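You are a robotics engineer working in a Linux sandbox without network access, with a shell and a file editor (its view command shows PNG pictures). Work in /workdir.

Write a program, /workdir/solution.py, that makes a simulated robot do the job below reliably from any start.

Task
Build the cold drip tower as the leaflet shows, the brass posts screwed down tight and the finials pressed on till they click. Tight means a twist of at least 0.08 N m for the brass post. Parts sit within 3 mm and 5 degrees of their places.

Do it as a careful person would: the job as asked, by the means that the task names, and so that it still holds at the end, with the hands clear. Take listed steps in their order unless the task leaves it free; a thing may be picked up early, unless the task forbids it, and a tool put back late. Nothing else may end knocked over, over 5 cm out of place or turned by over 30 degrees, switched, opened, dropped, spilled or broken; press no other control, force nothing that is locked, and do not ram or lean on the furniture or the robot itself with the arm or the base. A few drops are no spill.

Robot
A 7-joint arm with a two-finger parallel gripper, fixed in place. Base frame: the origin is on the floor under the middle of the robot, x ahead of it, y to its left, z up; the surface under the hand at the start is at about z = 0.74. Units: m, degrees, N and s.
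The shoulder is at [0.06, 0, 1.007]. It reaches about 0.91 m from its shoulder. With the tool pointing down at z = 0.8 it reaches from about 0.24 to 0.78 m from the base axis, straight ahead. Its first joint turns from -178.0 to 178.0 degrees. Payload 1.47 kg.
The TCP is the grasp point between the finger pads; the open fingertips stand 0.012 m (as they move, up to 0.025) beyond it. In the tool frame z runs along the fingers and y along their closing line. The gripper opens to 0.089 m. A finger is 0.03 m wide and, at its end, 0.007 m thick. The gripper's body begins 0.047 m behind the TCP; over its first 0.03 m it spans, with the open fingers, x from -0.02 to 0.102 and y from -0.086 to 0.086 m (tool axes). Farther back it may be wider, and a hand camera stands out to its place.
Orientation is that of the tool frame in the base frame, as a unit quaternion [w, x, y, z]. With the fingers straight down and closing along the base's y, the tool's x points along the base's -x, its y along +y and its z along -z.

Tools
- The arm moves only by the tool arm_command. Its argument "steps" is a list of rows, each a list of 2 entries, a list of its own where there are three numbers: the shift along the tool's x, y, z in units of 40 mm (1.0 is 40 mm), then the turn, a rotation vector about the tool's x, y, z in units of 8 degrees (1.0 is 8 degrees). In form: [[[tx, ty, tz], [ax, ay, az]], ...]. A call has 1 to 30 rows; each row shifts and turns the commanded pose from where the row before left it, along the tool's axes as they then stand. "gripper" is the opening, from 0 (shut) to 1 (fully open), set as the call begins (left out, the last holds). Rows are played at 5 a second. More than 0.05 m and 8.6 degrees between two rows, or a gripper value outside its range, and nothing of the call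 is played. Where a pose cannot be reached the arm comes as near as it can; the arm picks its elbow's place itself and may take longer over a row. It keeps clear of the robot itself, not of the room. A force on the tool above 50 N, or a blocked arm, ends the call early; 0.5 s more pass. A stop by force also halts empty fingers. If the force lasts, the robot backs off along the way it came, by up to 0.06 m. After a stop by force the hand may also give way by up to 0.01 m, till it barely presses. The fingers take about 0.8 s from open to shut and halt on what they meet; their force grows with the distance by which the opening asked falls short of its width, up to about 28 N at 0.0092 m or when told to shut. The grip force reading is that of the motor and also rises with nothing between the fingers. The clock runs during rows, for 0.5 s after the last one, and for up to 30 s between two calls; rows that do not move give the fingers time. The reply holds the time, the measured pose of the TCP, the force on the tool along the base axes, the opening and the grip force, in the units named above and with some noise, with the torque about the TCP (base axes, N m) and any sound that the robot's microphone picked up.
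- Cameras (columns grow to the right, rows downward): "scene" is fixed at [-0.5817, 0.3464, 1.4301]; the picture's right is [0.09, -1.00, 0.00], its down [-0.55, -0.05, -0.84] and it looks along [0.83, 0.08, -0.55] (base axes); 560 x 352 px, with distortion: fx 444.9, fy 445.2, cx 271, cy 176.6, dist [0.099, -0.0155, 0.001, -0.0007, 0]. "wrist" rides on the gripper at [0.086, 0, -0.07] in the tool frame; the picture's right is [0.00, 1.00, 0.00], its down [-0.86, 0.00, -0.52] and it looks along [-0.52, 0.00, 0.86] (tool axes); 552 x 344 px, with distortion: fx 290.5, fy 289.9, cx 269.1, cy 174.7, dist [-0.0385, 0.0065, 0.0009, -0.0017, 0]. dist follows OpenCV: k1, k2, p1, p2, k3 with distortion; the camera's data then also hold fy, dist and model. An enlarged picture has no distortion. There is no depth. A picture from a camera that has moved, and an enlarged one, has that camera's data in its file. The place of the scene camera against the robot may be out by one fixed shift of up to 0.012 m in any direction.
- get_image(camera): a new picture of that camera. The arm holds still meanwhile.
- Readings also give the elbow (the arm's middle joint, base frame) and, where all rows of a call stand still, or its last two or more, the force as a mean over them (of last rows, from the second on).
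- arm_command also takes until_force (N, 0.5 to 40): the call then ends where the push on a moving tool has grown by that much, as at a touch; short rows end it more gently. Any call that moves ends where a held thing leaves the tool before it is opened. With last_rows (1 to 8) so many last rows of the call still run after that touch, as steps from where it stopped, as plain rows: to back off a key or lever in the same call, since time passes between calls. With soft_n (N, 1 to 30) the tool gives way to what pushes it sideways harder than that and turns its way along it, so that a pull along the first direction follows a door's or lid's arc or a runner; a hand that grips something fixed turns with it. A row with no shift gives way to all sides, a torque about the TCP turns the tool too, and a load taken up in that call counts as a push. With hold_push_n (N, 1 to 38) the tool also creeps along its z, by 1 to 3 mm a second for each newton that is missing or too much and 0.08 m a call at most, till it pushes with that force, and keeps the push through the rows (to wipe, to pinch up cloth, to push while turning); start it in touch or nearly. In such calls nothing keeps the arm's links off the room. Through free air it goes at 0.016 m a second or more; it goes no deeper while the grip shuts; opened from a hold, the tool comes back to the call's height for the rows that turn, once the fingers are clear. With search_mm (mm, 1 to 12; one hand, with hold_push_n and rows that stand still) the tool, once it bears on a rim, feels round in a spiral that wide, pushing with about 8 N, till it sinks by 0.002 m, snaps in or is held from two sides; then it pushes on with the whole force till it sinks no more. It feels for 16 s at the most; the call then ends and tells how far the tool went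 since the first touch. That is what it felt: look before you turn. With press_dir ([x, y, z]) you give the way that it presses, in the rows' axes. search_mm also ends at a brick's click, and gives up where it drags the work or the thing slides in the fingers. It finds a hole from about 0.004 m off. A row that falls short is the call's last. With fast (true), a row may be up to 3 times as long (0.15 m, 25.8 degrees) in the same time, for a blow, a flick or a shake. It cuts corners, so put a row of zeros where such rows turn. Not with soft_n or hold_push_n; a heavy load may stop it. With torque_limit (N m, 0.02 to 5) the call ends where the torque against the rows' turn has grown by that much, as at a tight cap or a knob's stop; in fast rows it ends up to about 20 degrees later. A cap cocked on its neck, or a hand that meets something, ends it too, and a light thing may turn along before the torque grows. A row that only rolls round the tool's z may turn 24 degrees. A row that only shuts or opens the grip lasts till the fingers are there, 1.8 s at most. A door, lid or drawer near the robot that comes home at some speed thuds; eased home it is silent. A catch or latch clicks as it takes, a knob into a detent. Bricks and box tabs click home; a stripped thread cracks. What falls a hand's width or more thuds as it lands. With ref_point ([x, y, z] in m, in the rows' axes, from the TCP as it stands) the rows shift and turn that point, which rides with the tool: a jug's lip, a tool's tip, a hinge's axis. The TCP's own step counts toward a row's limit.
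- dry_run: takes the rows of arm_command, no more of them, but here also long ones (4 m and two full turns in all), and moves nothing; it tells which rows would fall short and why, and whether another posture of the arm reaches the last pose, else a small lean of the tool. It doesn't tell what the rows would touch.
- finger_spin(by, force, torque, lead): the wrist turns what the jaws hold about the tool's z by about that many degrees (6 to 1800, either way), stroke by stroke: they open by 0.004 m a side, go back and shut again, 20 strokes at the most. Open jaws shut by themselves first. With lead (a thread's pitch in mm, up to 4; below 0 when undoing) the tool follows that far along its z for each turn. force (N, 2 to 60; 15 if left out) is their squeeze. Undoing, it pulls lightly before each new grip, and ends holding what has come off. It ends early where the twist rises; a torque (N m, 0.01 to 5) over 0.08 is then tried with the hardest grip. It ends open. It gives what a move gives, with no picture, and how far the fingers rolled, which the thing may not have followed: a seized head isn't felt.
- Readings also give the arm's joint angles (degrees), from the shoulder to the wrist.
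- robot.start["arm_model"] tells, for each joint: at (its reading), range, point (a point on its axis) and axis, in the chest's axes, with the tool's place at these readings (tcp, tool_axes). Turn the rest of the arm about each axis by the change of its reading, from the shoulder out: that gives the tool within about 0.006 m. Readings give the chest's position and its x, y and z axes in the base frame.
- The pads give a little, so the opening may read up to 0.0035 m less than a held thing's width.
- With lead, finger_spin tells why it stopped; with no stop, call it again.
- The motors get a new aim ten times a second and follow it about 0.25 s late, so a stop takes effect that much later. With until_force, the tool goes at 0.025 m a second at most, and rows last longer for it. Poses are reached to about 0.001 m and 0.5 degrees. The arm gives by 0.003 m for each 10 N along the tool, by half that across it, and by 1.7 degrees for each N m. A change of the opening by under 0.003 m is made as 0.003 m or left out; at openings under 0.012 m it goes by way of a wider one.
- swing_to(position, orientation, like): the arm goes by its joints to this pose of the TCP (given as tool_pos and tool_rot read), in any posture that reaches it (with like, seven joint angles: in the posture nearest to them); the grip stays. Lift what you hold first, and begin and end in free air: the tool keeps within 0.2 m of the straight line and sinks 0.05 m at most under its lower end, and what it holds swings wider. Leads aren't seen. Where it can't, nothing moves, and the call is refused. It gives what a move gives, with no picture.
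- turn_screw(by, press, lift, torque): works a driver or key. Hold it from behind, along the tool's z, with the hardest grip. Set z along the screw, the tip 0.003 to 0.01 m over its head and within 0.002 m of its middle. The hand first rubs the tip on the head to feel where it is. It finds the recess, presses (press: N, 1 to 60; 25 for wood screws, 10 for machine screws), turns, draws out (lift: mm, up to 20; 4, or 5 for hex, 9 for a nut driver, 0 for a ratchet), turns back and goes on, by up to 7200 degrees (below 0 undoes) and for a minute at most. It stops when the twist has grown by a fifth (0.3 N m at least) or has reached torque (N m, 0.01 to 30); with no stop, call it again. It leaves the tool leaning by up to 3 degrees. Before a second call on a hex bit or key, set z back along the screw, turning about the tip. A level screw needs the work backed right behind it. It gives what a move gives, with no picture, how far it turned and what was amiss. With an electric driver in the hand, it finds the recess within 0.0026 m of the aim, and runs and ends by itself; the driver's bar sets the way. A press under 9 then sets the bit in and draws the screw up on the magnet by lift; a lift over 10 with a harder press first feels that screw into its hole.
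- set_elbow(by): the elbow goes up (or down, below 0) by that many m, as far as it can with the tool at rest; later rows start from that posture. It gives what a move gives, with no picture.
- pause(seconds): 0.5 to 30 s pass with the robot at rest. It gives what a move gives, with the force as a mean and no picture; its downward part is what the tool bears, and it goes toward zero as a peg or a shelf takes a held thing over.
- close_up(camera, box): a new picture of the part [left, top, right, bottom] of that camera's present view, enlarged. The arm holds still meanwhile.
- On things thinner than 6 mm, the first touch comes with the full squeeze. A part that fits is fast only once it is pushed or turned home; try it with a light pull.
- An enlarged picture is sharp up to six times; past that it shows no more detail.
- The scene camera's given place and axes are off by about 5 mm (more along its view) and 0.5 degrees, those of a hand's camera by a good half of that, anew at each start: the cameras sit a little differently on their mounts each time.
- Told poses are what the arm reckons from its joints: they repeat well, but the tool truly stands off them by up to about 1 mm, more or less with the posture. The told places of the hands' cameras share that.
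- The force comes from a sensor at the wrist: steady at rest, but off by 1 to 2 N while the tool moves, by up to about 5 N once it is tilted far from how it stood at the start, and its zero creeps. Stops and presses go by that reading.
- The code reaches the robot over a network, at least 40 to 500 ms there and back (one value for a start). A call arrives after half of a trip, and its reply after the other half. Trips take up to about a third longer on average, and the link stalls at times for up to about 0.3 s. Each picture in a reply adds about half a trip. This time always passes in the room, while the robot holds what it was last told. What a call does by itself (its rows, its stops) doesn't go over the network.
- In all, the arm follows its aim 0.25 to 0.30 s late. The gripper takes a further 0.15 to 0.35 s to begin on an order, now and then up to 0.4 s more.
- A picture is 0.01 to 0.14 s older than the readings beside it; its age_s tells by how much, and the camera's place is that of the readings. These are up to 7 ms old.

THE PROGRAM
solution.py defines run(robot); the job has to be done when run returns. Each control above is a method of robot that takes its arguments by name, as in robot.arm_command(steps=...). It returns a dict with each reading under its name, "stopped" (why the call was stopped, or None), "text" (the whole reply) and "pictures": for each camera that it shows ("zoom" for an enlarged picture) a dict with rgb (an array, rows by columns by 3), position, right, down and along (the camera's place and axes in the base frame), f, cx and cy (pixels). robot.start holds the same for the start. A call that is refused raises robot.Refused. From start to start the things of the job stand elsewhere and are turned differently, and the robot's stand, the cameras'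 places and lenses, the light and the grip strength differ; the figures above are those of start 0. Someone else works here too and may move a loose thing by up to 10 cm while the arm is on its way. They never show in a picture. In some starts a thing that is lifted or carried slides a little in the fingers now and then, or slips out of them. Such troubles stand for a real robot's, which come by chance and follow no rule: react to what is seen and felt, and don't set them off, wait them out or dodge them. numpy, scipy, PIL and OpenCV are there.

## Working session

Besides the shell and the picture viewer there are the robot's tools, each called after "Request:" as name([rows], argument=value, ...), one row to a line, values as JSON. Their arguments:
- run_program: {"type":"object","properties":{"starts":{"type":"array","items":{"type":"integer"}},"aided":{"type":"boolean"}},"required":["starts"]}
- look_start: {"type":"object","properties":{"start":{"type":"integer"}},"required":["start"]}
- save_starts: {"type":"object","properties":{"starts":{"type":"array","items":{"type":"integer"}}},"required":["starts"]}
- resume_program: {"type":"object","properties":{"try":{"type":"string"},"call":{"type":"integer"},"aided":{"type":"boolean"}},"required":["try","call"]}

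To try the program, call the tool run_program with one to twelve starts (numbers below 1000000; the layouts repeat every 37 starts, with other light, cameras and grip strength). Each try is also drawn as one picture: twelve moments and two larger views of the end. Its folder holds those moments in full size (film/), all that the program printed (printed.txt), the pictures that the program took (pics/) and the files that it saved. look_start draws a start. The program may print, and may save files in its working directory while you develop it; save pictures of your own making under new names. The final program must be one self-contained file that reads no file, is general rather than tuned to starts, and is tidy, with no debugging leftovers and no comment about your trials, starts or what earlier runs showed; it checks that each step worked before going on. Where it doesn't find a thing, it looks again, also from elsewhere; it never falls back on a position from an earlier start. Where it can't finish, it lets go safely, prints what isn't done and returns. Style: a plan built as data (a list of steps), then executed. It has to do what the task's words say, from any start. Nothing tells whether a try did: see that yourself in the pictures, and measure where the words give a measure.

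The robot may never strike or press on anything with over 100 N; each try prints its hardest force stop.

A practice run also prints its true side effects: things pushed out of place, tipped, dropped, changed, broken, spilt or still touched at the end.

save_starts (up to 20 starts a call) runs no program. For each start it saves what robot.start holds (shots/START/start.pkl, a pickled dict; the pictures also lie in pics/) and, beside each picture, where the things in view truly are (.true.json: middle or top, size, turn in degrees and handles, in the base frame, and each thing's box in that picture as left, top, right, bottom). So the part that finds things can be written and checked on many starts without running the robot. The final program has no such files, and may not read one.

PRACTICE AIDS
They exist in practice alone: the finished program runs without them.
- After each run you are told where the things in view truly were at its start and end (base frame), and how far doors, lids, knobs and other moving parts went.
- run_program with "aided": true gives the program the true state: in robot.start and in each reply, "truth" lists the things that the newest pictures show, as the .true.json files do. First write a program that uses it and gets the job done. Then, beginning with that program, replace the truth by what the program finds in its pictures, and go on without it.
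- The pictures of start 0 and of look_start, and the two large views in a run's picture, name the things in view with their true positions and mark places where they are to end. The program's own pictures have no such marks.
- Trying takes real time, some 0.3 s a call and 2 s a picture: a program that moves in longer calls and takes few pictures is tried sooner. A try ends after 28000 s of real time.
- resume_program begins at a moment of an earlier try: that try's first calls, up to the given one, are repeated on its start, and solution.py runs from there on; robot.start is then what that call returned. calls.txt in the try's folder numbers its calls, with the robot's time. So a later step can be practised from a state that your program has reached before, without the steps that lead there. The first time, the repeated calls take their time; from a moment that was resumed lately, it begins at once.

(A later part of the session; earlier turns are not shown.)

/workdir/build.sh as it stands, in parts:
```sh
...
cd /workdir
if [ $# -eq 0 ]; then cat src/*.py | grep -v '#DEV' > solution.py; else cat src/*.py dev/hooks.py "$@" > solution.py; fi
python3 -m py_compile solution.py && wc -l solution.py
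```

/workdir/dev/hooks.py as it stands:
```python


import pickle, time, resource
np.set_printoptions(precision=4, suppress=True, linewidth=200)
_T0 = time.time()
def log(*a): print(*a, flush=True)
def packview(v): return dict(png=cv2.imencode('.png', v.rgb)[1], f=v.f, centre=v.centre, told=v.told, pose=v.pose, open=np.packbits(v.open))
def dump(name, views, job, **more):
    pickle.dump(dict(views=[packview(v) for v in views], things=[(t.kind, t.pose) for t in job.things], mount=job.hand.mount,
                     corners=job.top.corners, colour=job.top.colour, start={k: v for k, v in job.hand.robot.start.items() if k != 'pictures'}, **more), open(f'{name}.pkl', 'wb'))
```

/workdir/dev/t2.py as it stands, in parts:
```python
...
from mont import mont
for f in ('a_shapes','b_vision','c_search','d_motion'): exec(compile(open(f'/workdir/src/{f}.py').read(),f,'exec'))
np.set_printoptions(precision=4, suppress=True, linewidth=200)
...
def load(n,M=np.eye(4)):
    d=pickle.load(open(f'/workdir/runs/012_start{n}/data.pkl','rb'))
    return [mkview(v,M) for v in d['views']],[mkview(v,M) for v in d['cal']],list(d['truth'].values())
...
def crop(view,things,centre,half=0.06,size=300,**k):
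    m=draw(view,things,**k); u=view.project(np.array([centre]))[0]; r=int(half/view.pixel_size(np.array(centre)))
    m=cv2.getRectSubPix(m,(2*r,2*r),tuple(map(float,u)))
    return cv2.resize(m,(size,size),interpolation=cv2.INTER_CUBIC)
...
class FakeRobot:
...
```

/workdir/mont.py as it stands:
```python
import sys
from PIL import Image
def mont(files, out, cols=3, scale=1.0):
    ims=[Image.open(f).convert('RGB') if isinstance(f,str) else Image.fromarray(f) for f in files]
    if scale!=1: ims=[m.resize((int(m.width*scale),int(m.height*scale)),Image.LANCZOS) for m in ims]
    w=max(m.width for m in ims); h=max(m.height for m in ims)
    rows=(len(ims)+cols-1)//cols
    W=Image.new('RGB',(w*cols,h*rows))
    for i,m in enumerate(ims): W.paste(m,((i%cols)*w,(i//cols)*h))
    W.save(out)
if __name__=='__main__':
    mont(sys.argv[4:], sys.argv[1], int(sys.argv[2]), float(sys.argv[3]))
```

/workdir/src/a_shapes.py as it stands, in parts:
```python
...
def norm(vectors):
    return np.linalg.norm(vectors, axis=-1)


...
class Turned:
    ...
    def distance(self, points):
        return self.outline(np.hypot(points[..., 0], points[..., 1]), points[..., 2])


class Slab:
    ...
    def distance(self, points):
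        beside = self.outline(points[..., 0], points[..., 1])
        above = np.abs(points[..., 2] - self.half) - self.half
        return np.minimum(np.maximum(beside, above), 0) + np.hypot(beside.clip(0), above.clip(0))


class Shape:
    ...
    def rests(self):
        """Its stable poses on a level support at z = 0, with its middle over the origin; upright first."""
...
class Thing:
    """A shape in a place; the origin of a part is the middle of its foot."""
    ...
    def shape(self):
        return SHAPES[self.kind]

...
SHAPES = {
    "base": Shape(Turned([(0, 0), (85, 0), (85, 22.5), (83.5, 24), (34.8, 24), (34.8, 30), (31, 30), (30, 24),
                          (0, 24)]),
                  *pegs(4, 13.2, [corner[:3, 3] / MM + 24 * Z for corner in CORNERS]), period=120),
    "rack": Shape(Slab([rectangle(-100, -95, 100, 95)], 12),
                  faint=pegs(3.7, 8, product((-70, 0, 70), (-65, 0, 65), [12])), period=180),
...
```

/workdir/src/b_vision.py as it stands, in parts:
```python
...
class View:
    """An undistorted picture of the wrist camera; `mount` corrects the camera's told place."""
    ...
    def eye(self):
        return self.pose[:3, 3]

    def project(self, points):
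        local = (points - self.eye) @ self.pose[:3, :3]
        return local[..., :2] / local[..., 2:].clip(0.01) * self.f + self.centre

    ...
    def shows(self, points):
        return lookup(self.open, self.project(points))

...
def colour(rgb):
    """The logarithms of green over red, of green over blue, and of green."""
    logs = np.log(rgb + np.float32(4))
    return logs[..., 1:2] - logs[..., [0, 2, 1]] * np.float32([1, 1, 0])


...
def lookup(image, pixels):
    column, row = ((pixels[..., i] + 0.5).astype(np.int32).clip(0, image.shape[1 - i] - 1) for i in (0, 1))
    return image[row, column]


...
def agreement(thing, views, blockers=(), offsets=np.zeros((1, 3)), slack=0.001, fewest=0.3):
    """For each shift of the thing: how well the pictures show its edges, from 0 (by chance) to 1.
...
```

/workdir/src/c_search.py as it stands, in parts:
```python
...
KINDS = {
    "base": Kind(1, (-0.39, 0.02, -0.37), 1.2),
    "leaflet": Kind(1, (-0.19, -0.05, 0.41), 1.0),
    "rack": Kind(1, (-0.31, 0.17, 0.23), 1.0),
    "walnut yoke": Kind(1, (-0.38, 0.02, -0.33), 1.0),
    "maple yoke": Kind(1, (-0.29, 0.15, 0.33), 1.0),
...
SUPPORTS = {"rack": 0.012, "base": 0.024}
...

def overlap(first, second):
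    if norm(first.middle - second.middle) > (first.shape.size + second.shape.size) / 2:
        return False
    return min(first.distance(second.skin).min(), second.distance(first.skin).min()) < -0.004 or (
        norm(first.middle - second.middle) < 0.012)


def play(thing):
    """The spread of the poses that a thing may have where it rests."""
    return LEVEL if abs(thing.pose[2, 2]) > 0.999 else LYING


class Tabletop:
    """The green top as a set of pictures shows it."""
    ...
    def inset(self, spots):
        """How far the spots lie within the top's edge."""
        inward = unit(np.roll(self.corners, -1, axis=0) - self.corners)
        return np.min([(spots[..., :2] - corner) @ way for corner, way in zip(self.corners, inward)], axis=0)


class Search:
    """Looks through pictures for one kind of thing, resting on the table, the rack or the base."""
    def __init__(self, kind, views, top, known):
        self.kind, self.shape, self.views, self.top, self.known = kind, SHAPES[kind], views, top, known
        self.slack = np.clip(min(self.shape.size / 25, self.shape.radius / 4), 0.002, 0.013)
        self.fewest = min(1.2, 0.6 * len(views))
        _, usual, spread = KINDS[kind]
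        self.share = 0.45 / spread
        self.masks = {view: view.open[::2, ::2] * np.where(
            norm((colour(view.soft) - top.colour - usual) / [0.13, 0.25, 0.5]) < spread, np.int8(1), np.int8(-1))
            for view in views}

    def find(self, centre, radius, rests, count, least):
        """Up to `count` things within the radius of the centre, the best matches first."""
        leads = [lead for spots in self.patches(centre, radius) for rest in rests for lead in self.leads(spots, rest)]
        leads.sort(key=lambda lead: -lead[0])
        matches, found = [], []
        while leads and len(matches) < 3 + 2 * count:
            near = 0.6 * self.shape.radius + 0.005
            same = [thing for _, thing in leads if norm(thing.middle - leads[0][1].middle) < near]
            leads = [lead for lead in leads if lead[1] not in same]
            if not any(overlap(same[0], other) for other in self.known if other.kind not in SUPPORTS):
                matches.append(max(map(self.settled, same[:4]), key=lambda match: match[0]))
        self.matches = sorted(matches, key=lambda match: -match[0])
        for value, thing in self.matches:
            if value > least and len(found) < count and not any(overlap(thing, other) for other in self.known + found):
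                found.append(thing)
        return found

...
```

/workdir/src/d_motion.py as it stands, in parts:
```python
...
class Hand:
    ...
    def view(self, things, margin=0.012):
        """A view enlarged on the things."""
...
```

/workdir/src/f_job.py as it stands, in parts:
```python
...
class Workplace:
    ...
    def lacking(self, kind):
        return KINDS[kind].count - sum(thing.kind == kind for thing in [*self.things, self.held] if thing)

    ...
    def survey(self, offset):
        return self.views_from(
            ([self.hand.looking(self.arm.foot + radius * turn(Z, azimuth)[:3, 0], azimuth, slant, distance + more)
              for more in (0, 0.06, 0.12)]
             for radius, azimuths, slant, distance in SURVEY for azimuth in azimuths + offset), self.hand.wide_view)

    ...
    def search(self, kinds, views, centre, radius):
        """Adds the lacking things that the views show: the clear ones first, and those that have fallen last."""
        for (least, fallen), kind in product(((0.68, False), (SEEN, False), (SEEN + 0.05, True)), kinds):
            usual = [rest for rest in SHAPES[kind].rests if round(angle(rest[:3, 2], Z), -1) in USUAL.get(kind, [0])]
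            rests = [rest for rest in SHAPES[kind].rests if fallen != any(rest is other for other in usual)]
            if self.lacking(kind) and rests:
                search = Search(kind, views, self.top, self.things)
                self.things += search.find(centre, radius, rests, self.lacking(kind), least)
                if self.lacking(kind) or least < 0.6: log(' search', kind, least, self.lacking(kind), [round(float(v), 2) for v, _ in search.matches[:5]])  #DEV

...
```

Request:
run_program(starts=[0,1,3,5,6,7,8,10,11], aided=true)

```text
start 0: the program ran to its end; ended at 173 s after 139 calls; force stops 0; side effects: none; picture: runs/013_start0/film.png
truly, at the start (base frame, m): black post middle [0.144, 0.683, 0.816], turned -39.0 degrees; black post middle [0.199, 0.639, 0.816], turned -39.0 degrees; black post middle [0.253, 0.595, 0.816], turned -39.0 degrees; walnut yoke middle [0.57, 0.306, 0.746], turned -31.0 degrees; maple yoke middle [0.764, 0.1, 0.746], turned -36.0 degrees; amber flask middle [0.562, 0.065, 0.776], turned -99.0 degrees; brew cylinder middle [0.412, 0.129, 0.774], turned 85.0 degrees; steel sieve middle [0.443, 0.232, 0.761], turned 5.0 degrees; china spreader middle [0.293, 0.231, 0.748], turned -95.0 degrees; drip valve middle [0.174, 0.32, 0.764], turned 13.0 degrees; water cylinder middle [-0.033, 0.657, 0.774], turned -159.0 degrees; walnut lid middle [0.005, 0.508, 0.754], turned -109.0 degrees; brass post middle [0.103, 0.632, 0.807], turned -39.0 degrees; brass finial middle [0.209, 0.763, 0.75], turned -90.0 degrees; brass post middle [0.158, 0.588, 0.807], turned -39.0 degrees; brass finial middle [0.188, 0.425, 0.75], turned -136.0 degrees
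truly, at the end (base frame, m): black post middle [0.144, 0.683, 0.816], turned -39.0 degrees; black post middle [0.199, 0.639, 0.816], turned -39.0 degrees; black post middle [0.253, 0.595, 0.816], turned -39.0 degrees; walnut yoke middle [0.57, 0.306, 0.746], turned -31.0 degrees; maple yoke middle [0.764, 0.1, 0.746], turned -36.0 degrees; amber flask middle [0.562, 0.065, 0.776], turned -99.0 degrees; brew cylinder middle [0.412, 0.129, 0.774], turned 85.0 degrees; steel sieve middle [0.443, 0.232, 0.761], turned 5.0 degrees; china spreader middle [0.293, 0.231, 0.748], turned -95.0 degrees; drip valve middle [0.174, 0.32, 0.764], turned 13.0 degrees; water cylinder middle [-0.033, 0.657, 0.774], turned -159.0 degrees; walnut lid middle [0.005, 0.508, 0.754], turned -109.0 degrees; brass post middle [0.103, 0.632, 0.807], turned -39.0 degrees; brass finial middle [0.209, 0.763, 0.75], turned -90.0 degrees; brass post middle [0.158, 0.588, 0.807], turned -39.0 degrees; brass finial middle [0.188, 0.425, 0.75], turned -136.0 degrees
 search base 0.68 1 [0.65]
 search leaflet 0.68 1 [0.57, 0.5, 0.4, 0.36, 0.35]
 search base 0.5 0 [0.65]
 search leaflet 0.5 0 [0.57, 0.5, 0.4, 0.36, 0.35]
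calibrated 7 [0.8904] [ 0.6312 -1.376  -4.774 ] [-0.127   0.2301 -0.3822]
 search rack 0.68 1 []
 search maple yoke 0.68 1 []
 search black post 0.68 3 [0.53, 0.51, 0.46, 0.18, 0.17]
 search brass post 0.68 3 [0.48, 0.45, 0.31, 0.25, 0.13]
 search rack 0.5 1 []
 search maple yoke 0.5 1 []
 search black post 0.5 1 [0.53, 0.51, 0.46, 0.18, 0.17]
 search brass post 0.5 3 [0.48, 0.45, 0.31, 0.13]
 search black post 0.55 1 [0.29, 0.26, 0.26, 0.21, 0.14]
 search brass post 0.55 3 [0.27, 0.25, 0.24, 0.24, 0.19]
lacking {'rack': 1, 'maple yoke': 1, 'black post': 1, 'brass post': 3} real 402 cpu 82 rss 297

start 1: the program ran to its end; ended at 147 s after 133 calls; force stops 0; side effects: none; picture: runs/013_start1/film.png
truly, at the start (base frame, m): black post middle [0.459, 0.404, 0.816], turned -90.0 degrees; black post middle [0.459, 0.334, 0.816], turned -90.0 degrees; black post middle [0.459, 0.264, 0.816], turned -90.0 degrees; walnut yoke middle [0.463, -0.207, 0.746], turned -78.0 degrees; maple yoke middle [0.464, -0.453, 0.746], turned 20.0 degrees; amber flask middle [0.322, -0.129, 0.776], turned -154.0 degrees; brew cylinder middle [0.247, -0.033, 0.774], turned 126.0 degrees; steel sieve middle [0.29, -0.291, 0.761], turned 99.0 degrees; china spreader middle [0.311, -0.394, 0.748], turned 160.0 degrees; drip valve middle [0.222, 0.084, 0.756], turned -62.0 degrees; water cylinder middle [0.24, 0.268, 0.774], turned -173.0 degrees; walnut lid middle [0.249, 0.459, 0.754], turned 175.0 degrees; brass post middle [0.394, 0.404, 0.807], turned -90.0 degrees; brass finial middle [0.582, 0.341, 0.75], turned -174.0 degrees; brass post middle [0.394, 0.334, 0.807], turned -90.0 degrees; brass finial middle [0.24, 0.359, 0.75], turned 126.0 degrees
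truly, at the end (base frame, m): black post middle [0.459, 0.404, 0.816], turned -90.0 degrees; black post middle [0.459, 0.334, 0.816], turned -90.0 degrees; black post middle [0.459, 0.264, 0.816], turned -90.0 degrees; walnut yoke middle [0.463, -0.207, 0.746], turned -78.0 degrees; maple yoke middle [0.464, -0.453, 0.746], turned 20.0 degrees; amber flask middle [0.322, -0.129, 0.776], turned -154.0 degrees; brew cylinder middle [0.247, -0.033, 0.774], turned 126.0 degrees; steel sieve middle [0.29, -0.291, 0.761], turned 99.0 degrees; china spreader middle [0.311, -0.394, 0.748], turned 160.0 degrees; drip valve middle [0.222, 0.084, 0.756], turned -62.0 degrees; water cylinder middle [0.24, 0.268, 0.774], turned -173.0 degrees; walnut lid middle [0.249, 0.459, 0.754], turned 175.0 degrees; brass post middle [0.394, 0.404, 0.807], turned -90.0 degrees; brass finial middle [0.582, 0.341, 0.75], turned -174.0 degrees; brass post middle [0.394, 0.334, 0.807], turned -90.0 degrees; brass finial middle [0.24, 0.359, 0.75], turned 126.0 degrees
 search base 0.68 1 [0.67]
 search base 0.5 0 [0.67]
calibrated 7 [0.8965] [ 0.9167  0.7786 -3.6668] [-0.1037 -0.0067 -0.0131]
 search brew cylinder 0.68 1 [0.67, 0.21, 0.19, 0.16, 0.15]
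 search valve 0.68 1 [0.23, 0.23, 0.23, 0.22, 0.22]
 search finial 0.68 1 [0.78, 0.74, 0.68, 0.39, 0.29]
 search brew cylinder 0.5 0 [0.67, 0.21, 0.19, 0.16, 0.1]
 search valve 0.5 1 [0.23, 0.22, 0.19, 0.19, 0.18]
 search finial 0.5 0 [0.68, 0.29, 0.26, 0.24, 0.2]
 search valve 0.55 1 [0.17, 0.16, 0.14]
lacking {'valve': 1} real 396 cpu 85 rss 288

start 3: the program ran to its end; ended at 156 s after 137 calls; force stops 0; side effects: none; picture: runs/013_start3/film.png
truly, at the start (base frame, m): black post middle [0.272, 0.617, 0.816], turned -41.0 degrees; black post middle [0.325, 0.571, 0.816], turned -41.0 degrees; black post middle [0.377, 0.525, 0.816], turned -41.0 degrees; walnut yoke middle [0.669, 0.153, 0.746], turned 143.0 degrees; maple yoke middle [0.799, -0.021, 0.746], turned -170.0 degrees; amber flask middle [0.626, 0.316, 0.776], turned -100.0 degrees; brew cylinder middle [0.516, 0.114, 0.774], turned -110.0 degrees; steel sieve middle [0.6, -0.068, 0.761], turned 60.0 degrees; china spreader middle [0.305, 0.192, 0.748], turned 142.0 degrees; drip valve middle [0.494, 0.475, 0.764], turned 79.0 degrees; water cylinder middle [0.358, 0.362, 0.774], turned 103.0 degrees; walnut lid middle [0.109, 0.628, 0.754], turned -8.0 degrees; brass post middle [0.229, 0.569, 0.807], turned -41.0 degrees; brass finial middle [0.426, 0.581, 0.75], turned 134.0 degrees; brass post middle [0.282, 0.522, 0.807], turned -41.0 degrees; brass finial middle [0.104, 0.446, 0.75], turned -152.0 degrees
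truly, at the end (base frame, m): walnut yoke middle [0.669, 0.153, 0.746], turned 143.0 degrees; maple yoke middle [0.799, -0.021, 0.746], turned -170.0 degrees; amber flask middle [0.626, 0.316, 0.776], turned -100.0 degrees; brew cylinder middle [0.516, 0.114, 0.774], turned -110.0 degrees; steel sieve middle [0.6, -0.068, 0.761], turned 60.0 degrees; china spreader middle [0.305, 0.192, 0.748], turned 142.0 degrees; drip valve middle [0.494, 0.475, 0.764], turned 79.0 degrees; water cylinder middle [0.358, 0.362, 0.774], turned 103.0 degrees; walnut lid middle [0.109, 0.628, 0.754], turned -8.0 degrees; brass post middle [0.229, 0.569, 0.807], turned -41.0 degrees; brass post middle [0.282, 0.522, 0.807], turned -41.0 degrees; brass finial middle [0.104, 0.446, 0.75], turned -152.0 degrees; brass finial middle [0.181, 0.463, 0.754], turned -127.0 degrees; tower base middle [0.46, 0.262, 0.758], turned -45.0 degrees; valve holder middle [0.244, 0.286, 0.759], turned -45.0 degrees; peg board middle [0.282, 0.522, 0.75], turned -41.0 degrees
 search base 0.68 1 [0.68]
 search base 0.5 0 [0.68]
calibrated 7 [0.8769] [-0.0382  0.446   1.8379] [ 0.0546  0.1737 -0.2808]
 search rack 0.68 1 []
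 search maple yoke 0.68 1 []
 search black post 0.68 3 [0.52, 0.5, 0.46, 0.31, 0.21]
 search brass post 0.68 3 [0.5, 0.48, 0.36, 0.33, 0.23]
 search finial 0.68 1 [0.82, 0.79, 0.6, 0.42, 0.39]
 search rack 0.5 1 []
 search maple yoke 0.5 1 []
 search black post 0.5 2 [0.52, 0.5, 0.46, 0.31, 0.21]
 search brass post 0.5 3 [0.5, 0.48, 0.36, 0.33, 0.23]
 search finial 0.5 0 [0.6, 0.42, 0.39, 0.39, 0.31]
 search black post 0.55 2 [0.28, 0.25, 0.23, 0.22, 0.21]
 search brass post 0.55 3 [0.27, 0.24, 0.24, 0.24, 0.23]
lacking {'rack': 1, 'maple yoke': 1, 'black post': 2, 'brass post': 3} real 404 cpu 83 rss 296

start 5: the program ran to its end; ended at 173 s after 133 calls; force stops 0; side effects: none; picture: runs/013_start5/film.png
truly, at the start (base frame, m): black post middle [0.547, 0.342, 0.816], turned -95.0 degrees; black post middle [0.541, 0.273, 0.816], turned -95.0 degrees; black post middle [0.534, 0.203, 0.816], turned -95.0 degrees; walnut yoke middle [0.509, -0.249, 0.746], turned -60.0 degrees; amber flask middle [0.611, -0.007, 0.776], turned -160.0 degrees; brew cylinder middle [0.297, -0.322, 0.774], turned -99.0 degrees; steel sieve middle [0.408, -0.485, 0.761], turned 98.0 degrees; china spreader middle [0.298, -0.232, 0.748], turned 59.0 degrees; drip valve middle [0.262, -0.069, 0.764], turned 114.0 degrees; water cylinder middle [0.3, 0.317, 0.774], turned -32.0 degrees; walnut lid middle [0.334, 0.477, 0.754], turned -160.0 degrees; brass post middle [0.483, 0.348, 0.807], turned -95.0 degrees; brass finial middle [0.575, 0.126, 0.75], turned 114.0 degrees; brass post middle [0.476, 0.279, 0.807], turned -95.0 degrees; brass finial middle [0.513, 0.089, 0.75], turned 108.0 degrees; brass post middle [0.469, 0.209, 0.807], turned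 -95.0 degrees
truly, at the end (base frame, m): black post middle [0.547, 0.342, 0.816], turned -95.0 degrees; black post middle [0.541, 0.273, 0.816], turned -95.0 degrees; black post middle [0.534, 0.203, 0.816], turned -95.0 degrees; walnut yoke middle [0.509, -0.249, 0.746], turned -60.0 degrees; maple yoke middle [0.623, -0.507, 0.746], turned -129.0 degrees; amber flask middle [0.611, -0.007, 0.776], turned -160.0 degrees; brew cylinder middle [0.297, -0.322, 0.774], turned -99.0 degrees; steel sieve middle [0.408, -0.485, 0.761], turned 98.0 degrees; china spreader middle [0.298, -0.232, 0.748], turned 59.0 degrees; drip valve middle [0.262, -0.069, 0.764], turned 114.0 degrees; water cylinder middle [0.3, 0.317, 0.774], turned -32.0 degrees; walnut lid middle [0.334, 0.477, 0.754], turned -160.0 degrees; brass post middle [0.483, 0.348, 0.807], turned -95.0 degrees; brass finial middle [0.575, 0.126, 0.75], turned 114.0 degrees; brass post middle [0.476, 0.279, 0.807], turned -95.0 degrees; brass finial middle [0.513, 0.089, 0.75], turned 108.0 degrees
 search base 0.68 1 [0.6]
 search base 0.5 0 [0.6]
calibrated 7 [0.9015] [-0.2061  1.8502 -4.6621] [0.0622 0.2512 0.0143]
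lacking {} real 378 cpu 68 rss 289

start 6: the program ran to its end; ended at 144 s after 134 calls; force stops 0; side effects: none; picture: runs/013_start6/film.png
truly, at the start (base frame, m): black post middle [0.57, 0.28, 0.816], turned -90.0 degrees; black post middle [0.57, 0.21, 0.816], turned -90.0 degrees; black post middle [0.57, 0.14, 0.816], turned -90.0 degrees; walnut yoke middle [0.567, -0.281, 0.746], turned 148.0 degrees; maple yoke middle [0.463, -0.492, 0.746], turned 64.0 degrees; amber flask middle [0.328, -0.277, 0.776], turned -162.0 degrees; brew cylinder middle [0.291, -0.009, 0.774], turned 82.0 degrees; steel sieve middle [0.31, -0.188, 0.761], turned 104.0 degrees; china spreader middle [0.428, -0.264, 0.748], turned 16.0 degrees; drip valve middle [0.363, 0.187, 0.764], turned 83.0 degrees; water cylinder middle [0.318, 0.277, 0.774], turned 171.0 degrees; walnut lid middle [0.592, 0.385, 0.754], turned 97.0 degrees; brass post middle [0.505, 0.28, 0.807], turned -90.0 degrees; brass finial middle [0.576, 0.07, 0.75], turned -89.0 degrees; brass post middle [0.505, 0.21, 0.807], turned -90.0 degrees; brass finial middle [0.657, 0.223, 0.75], turned 89.0 degrees
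truly, at the end (base frame, m): black post middle [0.57, 0.28, 0.816], turned -90.0 degrees; black post middle [0.57, 0.21, 0.816], turned -90.0 degrees; black post middle [0.57, 0.14, 0.816], turned -90.0 degrees; walnut yoke middle [0.567, -0.281, 0.746], turned 148.0 degrees; maple yoke middle [0.463, -0.492, 0.746], turned 64.0 degrees; amber flask middle [0.328, -0.277, 0.776], turned -162.0 degrees; brew cylinder middle [0.291, -0.009, 0.774], turned 82.0 degrees; steel sieve middle [0.31, -0.188, 0.761], turned 104.0 degrees; china spreader middle [0.428, -0.264, 0.748], turned 16.0 degrees; drip valve middle [0.363, 0.187, 0.764], turned 83.0 degrees; water cylinder middle [0.318, 0.277, 0.774], turned 171.0 degrees; walnut lid middle [0.592, 0.385, 0.754], turned 97.0 degrees; brass post middle [0.505, 0.28, 0.807], turned -90.0 degrees; brass finial middle [0.576, 0.07, 0.75], turned -89.0 degrees; brass post middle [0.505, 0.21, 0.807], turned -90.0 degrees; brass finial middle [0.657, 0.223, 0.75], turned 89.0 degrees
 search base 0.68 1 [0.59]
 search base 0.5 0 [0.59]
calibrated 7 [0.8727] [-0.005   1.7589 -0.086 ] [-0.068   0.2816  0.0096]
 search maple yoke 0.68 1 [0.68]
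 search brew cylinder 0.68 1 [0.59, 0.22, 0.17, 0.12, 0.12]
 search finial 0.68 1 [0.71, 0.71, 0.67, 0.31, 0.26]
 search maple yoke 0.5 0 [0.68]
 search brew cylinder 0.5 0 [0.59, 0.22, 0.12, 0.12, 0.12]
 search finial 0.5 0 [0.67, 0.31, 0.26, 0.23]
lacking {} real 366 cpu 71 rss 301

start 7: the program ran to its end; ended at 141 s after 136 calls; force stops 0; side effects: none; picture: runs/013_start7/film.png
truly, at the start (base frame, m): black post middle [0.511, 0.239, 0.816], turned -87.0 degrees; black post middle [0.515, 0.169, 0.816], turned -87.0 degrees; black post middle [0.518, 0.1, 0.816], turned -87.0 degrees; walnut yoke middle [0.526, -0.332, 0.746], turned -70.0 degrees; maple yoke middle [0.526, -0.623, 0.746], turned 142.0 degrees; amber flask middle [0.258, -0.515, 0.776], turned 46.0 degrees; brew cylinder middle [0.351, -0.379, 0.774], turned 17.0 degrees; steel sieve middle [0.389, -0.458, 0.761], turned -94.0 degrees; china spreader middle [0.557, -0.479, 0.748], turned 163.0 degrees; drip valve middle [0.248, -0.236, 0.764], turned 109.0 degrees; water cylinder middle [0.283, 0.197, 0.774], turned -20.0 degrees; walnut lid middle [0.253, -0.083, 0.754], turned 146.0 degrees; brass post middle [0.446, 0.236, 0.807], turned -87.0 degrees; brass finial middle [0.565, 0.165, 0.75], turned 159.0 degrees; brass post middle [0.45, 0.167, 0.807], turned -87.0 degrees; brass finial middle [0.299, 0.307, 0.75], turned 95.0 degrees
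truly, at the end (base frame, m): walnut yoke middle [0.526, -0.332, 0.746], turned -70.0 degrees; maple yoke middle [0.526, -0.623, 0.746], turned 142.0 degrees; amber flask middle [0.258, -0.515, 0.776], turned 46.0 degrees; brew cylinder middle [0.351, -0.379, 0.774], turned 17.0 degrees; steel sieve middle [0.389, -0.458, 0.761], turned -94.0 degrees; china spreader middle [0.557, -0.479, 0.748], turned 163.0 degrees; drip valve middle [0.248, -0.236, 0.764], turned 109.0 degrees; water cylinder middle [0.283, 0.197, 0.774], turned -20.0 degrees; walnut lid middle [0.253, -0.083, 0.754], turned 146.0 degrees; brass post middle [0.446, 0.236, 0.807], turned -87.0 degrees; brass finial middle [0.299, 0.307, 0.75], turned 95.0 degrees; brass finial middle [0.223, 0.264, 0.75], turned -133.0 degrees; tower base middle [0.41, -0.14, 0.758], turned -90.0 degrees; valve holder middle [0.275, 0.03, 0.759], turned -90.0 degrees; peg board middle [0.45, 0.167, 0.75], turned -87.0 degrees; leaflet middle [0.741, -0.166, 0.873], turned -85.0 degrees
 search base 0.68 1 [0.61]
 search leaflet 0.68 1 [0.64, 0.51, 0.42, 0.26]
 search base 0.5 0 [0.61]
 search leaflet 0.5 0 [0.64, 0.51, 0.42, 0.26]
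calibrated 7 [0.9023] [-0.6577  0.2486 -6.4139] [ 0.0494 -0.4359  0.4016]
 search water cylinder 0.68 1 [0.65, 0.54, 0.48, 0.31, 0.13]
 search water cylinder 0.5 0 [0.65, 0.29, 0.23, 0.2, 0.16]
lacking {} real 377 cpu 74 rss 300

start 8: the program ran to its end; ended at 187 s after 131 calls; force stops 0; side effects: none; picture: runs/013_start8/film.png
truly, at the start (base frame, m): black post middle [0.477, 0.457, 0.816], turned -89.0 degrees; black post middle [0.478, 0.387, 0.816], turned -89.0 degrees; black post middle [0.48, 0.317, 0.816], turned -89.0 degrees; walnut yoke middle [0.486, -0.182, 0.746], turned -79.0 degrees; maple yoke middle [0.614, -0.4, 0.746], turned -117.0 degrees; amber flask middle [0.261, -0.079, 0.776], turned -105.0 degrees; brew cylinder middle [0.435, -0.317, 0.774], turned -8.0 degrees; steel sieve middle [0.259, -0.33, 0.761], turned 63.0 degrees; china spreader middle [0.306, -0.175, 0.748], turned 113.0 degrees; drip valve middle [0.454, 0.206, 0.764], turned -171.0 degrees; water cylinder middle [0.254, 0.019, 0.774], turned -164.0 degrees; walnut lid middle [0.37, 0.211, 0.754], turned 130.0 degrees; brass post middle [0.412, 0.456, 0.807], turned -89.0 degrees; brass finial middle [0.508, 0.241, 0.75], turned 112.0 degrees; brass post middle [0.413, 0.386, 0.807], turned -89.0 degrees; brass finial middle [0.591, 0.452, 0.75], turned 59.0 degrees
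truly, at the end (base frame, m): black post middle [0.477, 0.457, 0.816], turned -89.0 degrees; walnut yoke middle [0.486, -0.182, 0.746], turned -79.0 degrees; maple yoke middle [0.614, -0.4, 0.746], turned -117.0 degrees; amber flask middle [0.261, -0.079, 0.776], turned -105.0 degrees; brew cylinder middle [0.435, -0.317, 0.774], turned -8.0 degrees; steel sieve middle [0.259, -0.33, 0.761], turned 63.0 degrees; china spreader middle [0.306, -0.175, 0.748], turned 113.0 degrees; drip valve middle [0.454, 0.206, 0.764], turned -171.0 degrees; water cylinder middle [0.254, 0.019, 0.774], turned -164.0 degrees; walnut lid middle [0.37, 0.211, 0.754], turned 130.0 degrees; brass post middle [0.412, 0.456, 0.807], turned -89.0 degrees; brass finial middle [0.508, 0.241, 0.75], turned 112.0 degrees; brass post middle [0.413, 0.386, 0.807], turned -89.0 degrees; brass post middle [0.415, 0.316, 0.807], turned -89.0 degrees; brass finial middle [0.333, 0.365, 0.762], turned -31.0 degrees; tower base middle [0.41, 0.06, 0.758], turned -90.0 degrees
 search base 0.68 1 [0.67]
 search leaflet 0.68 1 [0.67, 0.52, 0.45, 0.32, 0.28]
 search base 0.5 0 [0.67]
 search leaflet 0.5 0 [0.67, 0.52, 0.45, 0.32, 0.28]
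calibrated 7 [0.888] [ 0.1023  1.2766 -4.6125] [ 0.2216  0.1697 -0.3519]
 search brew cylinder 0.68 1 [0.65, 0.19, 0.17, 0.17, 0.12]
 search finial 0.68 2 [0.82, 0.64, 0.6, 0.36, 0.33]
 search brew cylinder 0.5 0 [0.65, 0.18, 0.17, 0.1, 0.09]
 search finial 0.5 0 [0.64, 0.6, 0.36, 0.33, 0.28]
lacking {} real 405 cpu 86 rss 299

start 10: the program ran to its end; ended at 146 s after 133 calls; force stops 0; side effects: none; picture: runs/013_start10/film.png
truly, at the start (base frame, m): black post middle [0.248, 0.608, 0.816], turned -45.0 degrees; black post middle [0.298, 0.558, 0.816], turned -45.0 degrees; black post middle [0.347, 0.508, 0.816], turned -45.0 degrees; walnut yoke middle [0.596, 0.135, 0.746], turned -35.0 degrees; maple yoke middle [0.864, 0.135, 0.746], turned -146.0 degrees; amber flask middle [0.777, -0.027, 0.776], turned -142.0 degrees; brew cylinder middle [0.661, -0.005, 0.774], turned 66.0 degrees; steel sieve middle [0.646, -0.135, 0.761], turned 81.0 degrees; china spreader middle [0.419, 0.083, 0.748], turned -81.0 degrees; drip valve middle [0.538, 0.394, 0.764], turned -111.0 degrees; water cylinder middle [0.181, 0.361, 0.774], turned -99.0 degrees; walnut lid middle [0.074, 0.458, 0.754], turned -116.0 degrees; brass post middle [0.202, 0.562, 0.807], turned -45.0 degrees; brass post middle [0.252, 0.512, 0.807], turned -45.0 degrees; brass finial middle [0.305, 0.685, 0.75], turned -119.0 degrees; brass post middle [0.301, 0.463, 0.807], turned -45.0 degrees
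truly, at the end (base frame, m): black post middle [0.248, 0.608, 0.816], turned -45.0 degrees; black post middle [0.298, 0.558, 0.816], turned -45.0 degrees; black post middle [0.347, 0.508, 0.816], turned -45.0 degrees; walnut yoke middle [0.596, 0.135, 0.746], turned -35.0 degrees; maple yoke middle [0.864, 0.135, 0.746], turned -146.0 degrees; amber flask middle [0.777, -0.027, 0.776], turned -142.0 degrees; brew cylinder middle [0.661, -0.005, 0.774], turned 66.0 degrees; steel sieve middle [0.646, -0.135, 0.761], turned 81.0 degrees; china spreader middle [0.419, 0.083, 0.748], turned -81.0 degrees; drip valve middle [0.538, 0.394, 0.764], turned -111.0 degrees; water cylinder middle [0.181, 0.361, 0.774], turned -99.0 degrees; walnut lid middle [0.074, 0.458, 0.754], turned -116.0 degrees; brass post middle [0.202, 0.562, 0.807], turned -45.0 degrees; brass post middle [0.252, 0.512, 0.807], turned -45.0 degrees; brass post middle [0.301, 0.463, 0.807], turned -45.0 degrees; brass finial middle [0.369, 0.185, 0.75], turned -151.0 degrees
calibrated 7 [0.8704] [-0.79    0.0155 -4.4741] [ 0.2234 -0.0573 -0.0901]
 search rack 0.68 1 [0.02]
 search walnut yoke 0.68 1 [0.61]
 search black post 0.68 3 [0.61, 0.53, 0.5, 0.28, 0.19]
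 search brass post 0.68 3 [0.48, 0.43, 0.4, 0.22, 0.22]
 search rack 0.5 1 [0.02]
 search walnut yoke 0.5 0 [0.61]
 search black post 0.5 1 [0.61, 0.53, 0.5, 0.28, 0.19]
 search brass post 0.5 3 [0.48, 0.43, 0.4, 0.22, 0.22]
 search black post 0.55 1 [0.19, 0.17, 0.15, 0.13, 0.12]
 search brass post 0.55 3 [0.23, 0.23, 0.22, 0.21, 0.21]
lacking {'rack': 1, 'black post': 1, 'brass post': 3} real 394 cpu 80 rss 300

start 11: the program ran to its end; ended at 134 s after 135 calls; force stops 0; side effects: none; picture: runs/013_start11/film.png
truly, at the start (base frame, m): black post middle [0.534, 0.345, 0.816], turned -73.0 degrees; black post middle [0.555, 0.278, 0.816], turned -73.0 degrees; black post middle [0.576, 0.211, 0.816], turned -73.0 degrees; walnut yoke middle [0.546, -0.217, 0.746], turned 3.0 degrees; maple yoke middle [0.566, -0.396, 0.746], turned 70.0 degrees; amber flask middle [0.552, -0.056, 0.776], turned 134.0 degrees; brew cylinder middle [0.255, -0.344, 0.774], turned 90.0 degrees; steel sieve middle [0.414, -0.169, 0.761], turned -103.0 degrees; china spreader middle [0.283, -0.251, 0.748], turned -111.0 degrees; drip valve middle [0.245, -0.001, 0.764], turned 110.0 degrees; water cylinder middle [0.327, 0.286, 0.774], turned -94.0 degrees; walnut lid middle [0.255, 0.487, 0.754], turned -33.0 degrees; brass post middle [0.472, 0.326, 0.807], turned -73.0 degrees; brass finial middle [0.36, 0.478, 0.75], turned 146.0 degrees; brass post middle [0.493, 0.259, 0.807], turned -73.0 degrees; brass finial middle [0.466, 0.372, 0.75], turned 150.0 degrees
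truly, at the end (base frame, m): black post middle [0.534, 0.345, 0.816], turned -73.0 degrees; black post middle [0.555, 0.278, 0.816], turned -73.0 degrees; black post middle [0.576, 0.211, 0.816], turned -73.0 degrees; walnut yoke middle [0.546, -0.217, 0.746], turned 3.0 degrees; maple yoke middle [0.566, -0.396, 0.746], turned 70.0 degrees; amber flask middle [0.552, -0.056, 0.776], turned 134.0 degrees; brew cylinder middle [0.255, -0.344, 0.774], turned 90.0 degrees; steel sieve middle [0.414, -0.169, 0.761], turned -103.0 degrees; china spreader middle [0.283, -0.251, 0.748], turned -111.0 degrees; drip valve middle [0.245, -0.001, 0.764], turned 110.0 degrees; water cylinder middle [0.327, 0.286, 0.774], turned -94.0 degrees; walnut lid middle [0.255, 0.487, 0.754], turned -33.0 degrees; brass post middle [0.472, 0.326, 0.807], turned -73.0 degrees; brass finial middle [0.36, 0.478, 0.75], turned 146.0 degrees; brass post middle [0.493, 0.259, 0.807], turned -73.0 degrees; brass finial middle [0.466, 0.372, 0.75], turned 150.0 degrees
calibrated 7 [0.881] [-1.814  -1.0213 -1.3669] [-0.1323  0.1358 -0.0549]
 search brew cylinder 0.68 1 [0.63, 0.17, 0.16, 0.14, 0.11]
 search finial 0.68 1 [0.83, 0.71, 0.66, 0.52, 0.3]
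 search brew cylinder 0.5 0 [0.63, 0.16, 0.13, 0.11, 0.04]
 search finial 0.5 0 [0.66, 0.52, 0.3, 0.17, 0.16]
lacking {} real 360 cpu 74 rss 291
```

```bash
cd /workdir && python3 - <<'E'
p='dev/hooks.py'; s=open(p).read()
s=s.replace("def log(*a): print(*a, flush=True)","_LOG = open('log.txt', 'w')\ndef log(*a): print(*a, file=_LOG, flush=True)")
open(p,'w').write(s)
p='dev/t2.py'; s=open(p).read()
s=s.replace("('a_shapes','b_vision','c_search','d_motion')","sorted(x[:-3] for x in os.listdir('/workdir/src') if x.endswith('.py'))")
s+='''
def log(*a): print(*a)
def dump(*a,**k): pass
def unpack(d):
    v=View.__new__(View); v.rgb=cv2.imdecode(d['png'],1); v.f,v.centre,v.told,v.pose=d['f'],d['centre'],d['told'],d['pose']; v.fields={}
    v.open=np.unpackbits(d['open'])[:v.rgb.shape[0]*v.rgb.shape[1]].reshape(v.rgb.shape[:2])>0
    return v
def dumped(path):
    d=pickle.load(open(path if path.startswith('/') else '/workdir/runs/'+path,'rb'))
    return [unpack(v) for v in d['views']],[Thing(k,p) for k,p in d['things']],d
'''
open(p,'w').write(s)
E
cat > /tmp/d.py <<'E'
exec(open('/workdir/dev/t2.py').read())
ims=[]
for n,p,h in ((0,[0.158,0.588,0.752],.15),(3,[0.799,-0.021,0.75],.1),(10,[0.252,0.512,0.752],.15),(1,[0.222, 0.084, 0.756],.05)):
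    V,K,d=dumped(f'013_start{n}/survey.pkl'); print(n,d['colour'])
    S=[v for v in V if v.shows(np.array([p])).any()]
    row=[crop(v,[] if n!=1 else K,p,h) for v in S][:5]; ims+=row+[np.zeros_like(row[0])]*(5-len(row))
    for v in S:
        c=lookup(v.soft,v.project(np.array(p)+np.random.randn(50,3)*[h/4,h/4,0])/2); print('  ',np.median(c,0),np.median(colour(c),0)-d['colour'])
mont(ims,'/tmp/m.png',5)
E
python3 /tmp/d.py
```

```text
0 [0.0635 0.1659 5.193 ]
   [224.  195.5 141.5] [-0.1936  0.1424  0.1029]
   [255.  242.5 189.5] [-0.111   0.0724  0.3144]
   [231. 220. 177.] [-0.0934  0.0897  0.2187]
3 [0.051  0.1528 5.2417]
   [255.  247.5 186.5] [-0.0548  0.0689  0.2857]
   [252.5 229.  175.5] [-0.1065  0.0502  0.2093]
   [223. 208. 165.] [-0.1316  0.0922  0.1148]
10 [0.0582 0.211  5.1533]
   [204. 168. 110.] [-0.2643  0.1906 -0.0058]
   [224.  175.5 117.5] [-0.292   0.1915  0.0369]
   [255.  245.5 184.5] [-0.0915  0.0688  0.3662]
   [254.5 210.  147. ] [-0.1984  0.1384  0.2127]
   [255.  234.5 171. ] [-0.1284  0.0942  0.3211]
   [255.  224.  153.5] [-0.1791  0.1484  0.276 ]
   [246. 225. 162.] [-0.1556  0.1257  0.2804]
1 [0.1297 0.1238 4.9488]
   [113. 102.  61.] [-0.3159  0.3552 -0.2853]
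   [117.5 115.5 101. ] [-0.2062  0.1373 -0.1655]
   [91.5 94.5 56. ] [-0.314   0.3543 -0.3587]
   [117.5  97.   52. ] [-0.3812  0.5187 -0.3336]
   [112.5  85.5  38.5] [-0.4059  0.6792 -0.4545]
```

View /tmp/m.png

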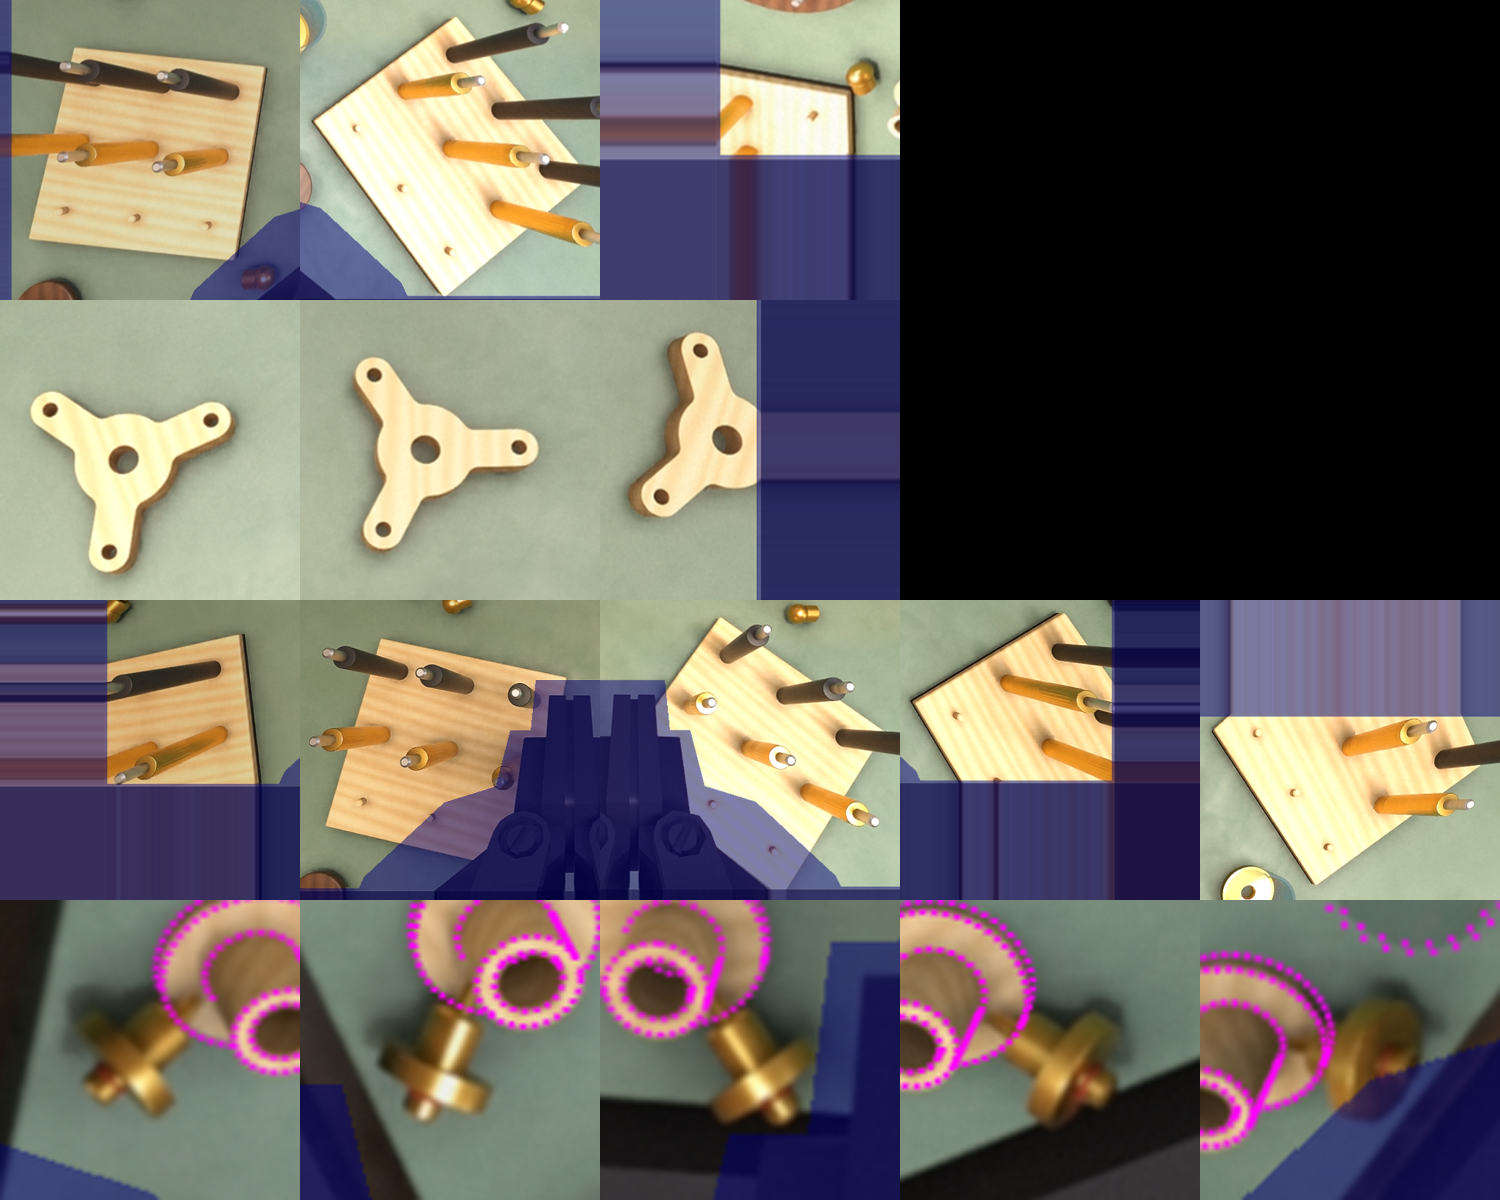

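```bash
cd /workdir && python3 - <<'E'
p='src/c_search.py'; s=open(p).read()
a=s.index("        _, usual, spread = KINDS[kind]"); b=s.index("    def find(")
s=s[:a]+'''        self.share = 0.45 / KINDS[kind].spread
        self.masks = {view: view.open[::2, ::2] * (2 * np.int8(self.coloured(view.soft)) - 1) for view in views}

    def coloured(self, rgb):
        """Which pixels have the kind's colour; glaring ones have lost much of theirs."""
        _, usual, spread = KINDS[self.kind]
        glare = np.interp(rgb.max(-1), (180, 250), (0, 1))
        return norm((colour(rgb) - self.top.colour - usual) / [0.13, 0.25, 0.5]) < spread + 1.3 * glare

'''+s[b:]
s=s.replace("""            if not any(overlap(same[0], other) for other in self.known if other.kind not in SUPPORTS):
""","""            if not any(overlap(same[0], other, 0.008) for other in self.known if other.kind not in SUPPORTS):
""")
a=s.index("def overlap("); b=s.index("def play(")
s=s[:a]+'''def overlap(first, second, depth=0.004):
    apart = norm(first.middle - second.middle)
    if apart > (first.shape.size + second.shape.size) / 2:
        return False
    return apart < 0.012 or min(first.distance(second.skin).min(), second.distance(first.skin).min()) < -depth


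'''+s[b:]
open(p,'w').write(s)
p='src/f_job.py'; s=open(p).read()
s=s.replace("if self.lacking(kind) or least < 0.6: log(' search', kind","log(' search', kind")
open(p,'w').write(s)
E
cat >> dev/t2.py <<'E'
def offline(path,n=0):
    V,K,d=dumped(path); r=FakeRobot(n); r.start={**r.start,**d['start']}; w=globals().get('Job',Workplace)(r); w.top=Tabletop(V); w.things=K; w.hand.mount=d['mount']
    return w,V,d
E
cat > /tmp/g.py <<'E'
exec(open('/workdir/dev/t2.py').read())
for n in map(int,sys.argv[1:]):
    w,V,d=offline(f'013_start{n}/survey.pkl',n); w.things=w.things[:2]; t=time.time(); L=[]
    def log(*a): L.append(a[1:])
    w.search(KINDS,V,w.arm.foot,.95)
    print(n,round(time.time()-t),{k: w.lacking(k) for k in KINDS if w.lacking(k)},[a for a in L if a[1]<.6])
    d['things']=[(k.kind,k.pose) for k in w.things]; pickle.dump(d,open(f'/workdir/runs/013_start{n}/survey.pkl','wb'))
E
python3 /tmp/g.py 0 3 > /tmp/o1 & python3 /tmp/g.py 1 10 > /tmp/o2; wait; cat /tmp/o1 /tmp/o2
```

```text
0 44 {} [('maple yoke', 0.5, 0, [0.52, 0.22])]
3 53 {} [('maple yoke', 0.5, 0, [0.63, 0.11]), ('finial', 0.5, 0, [0.62, 0.54, 0.39, 0.36, 0.23])]
1 82 {'valve': 1} [('brew cylinder', 0.5, 0, [0.67, 0.21, 0.19, 0.16, 0.13]), ('valve', 0.5, 1, [0.24, 0.23, 0.23, 0.22, 0.18]), ('finial', 0.5, 0, [0.68, 0.66, 0.48, 0.44, 0.29]), ('valve', 0.55, 1, [0.19, 0.18, 0.17, 0.16, 0.16])]
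10 48 {'maple yoke': 1} [('maple yoke', 0.5, 1, [0.17, 0.12, 0.02]), ('brass post', 0.5, 0, [0.68, 0.66, 0.64, 0.25, 0.24])]
```

```bash
cd /workdir && cat > /tmp/d.py <<'E'
exec(open('/workdir/dev/t2.py').read())
ims=[]
for n,kind,p,h in ((0,'maple yoke',[0.764, 0.1, 0.746],.1),(3,'maple yoke',[0.799,-0.021,0.75],.1),(10,'maple yoke',[0.864, 0.135, 0.746],.1),(1,'valve',[0.222, 0.084, 0.756],.05)):
    w,V,d=offline(f'013_start{n}/survey.pkl',n); K=[k for k in w.things if k.kind!=kind]; p=np.array(p)
    se=Search(kind,V,w.top,K); se.find(p,.04,SHAPES[kind].rests[2:3] if n==1 else [np.eye(4)],1,.5)
    print(n,[round(m[0],2) for m in se.matches],w.top.inset(p),w.top.corners.tolist())
    T=[m[1] for m in se.matches[:1]]
    S=[v for v in V if v.shows(np.array([p])).any()]
    print([agreement(t,[v],K).round(2) for t in T for v in V if v.shows(t.skin).any()])
    row=[crop(v,T,p,h) for v in S][:5]; ims+=row+[np.zeros((300,300,3),np.uint8)]*(5-len(row))
mont(ims,'/tmp/m.png',5)
E
python3 /tmp/d.py
```

```text
0 [np.float64(0.85)] 0.14944711777861572 [[-0.24514740705490112, 0.6633563041687012], [0.6325713396072388, -0.23686793446540833], [1.1489442586898804, 0.266595721244812], [0.2712255120277405, 1.1668199300765991]]
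[array([0.82]), array([0.91]), array([0.83])]
3 [np.float64(0.85)] 0.1838477789233277 [[-0.13999992609024048, 0.5499998927116394], [0.7450000643730164, -0.33500006794929504], [1.25, 0.16999995708465576], [0.36500006914138794, 1.0549999475479126]]
[array([0.81]), array([0.88]), array([0.87])]
10 [] 0.2481945460572094 [[-0.1399998664855957, 0.5499998331069946], [0.7450000047683716, -0.33500006794929504], [1.2549999952316284, 0.1749998927116394], [0.37000012397766113, 1.0599998235702515]]
[]
1 [np.float64(0.17)] 0.026999858140945437 [[0.19500014185905457, -0.6149999499320984], [0.9049999713897705, -0.6149999499320984], [0.9049999713897705, 0.6349998116493225], [0.19500017166137695, 0.6349998116493225]]
[array([0.2]), array([0.17]), array([0.]), array([0.02]), array([0.23]), array([0.21])]
```

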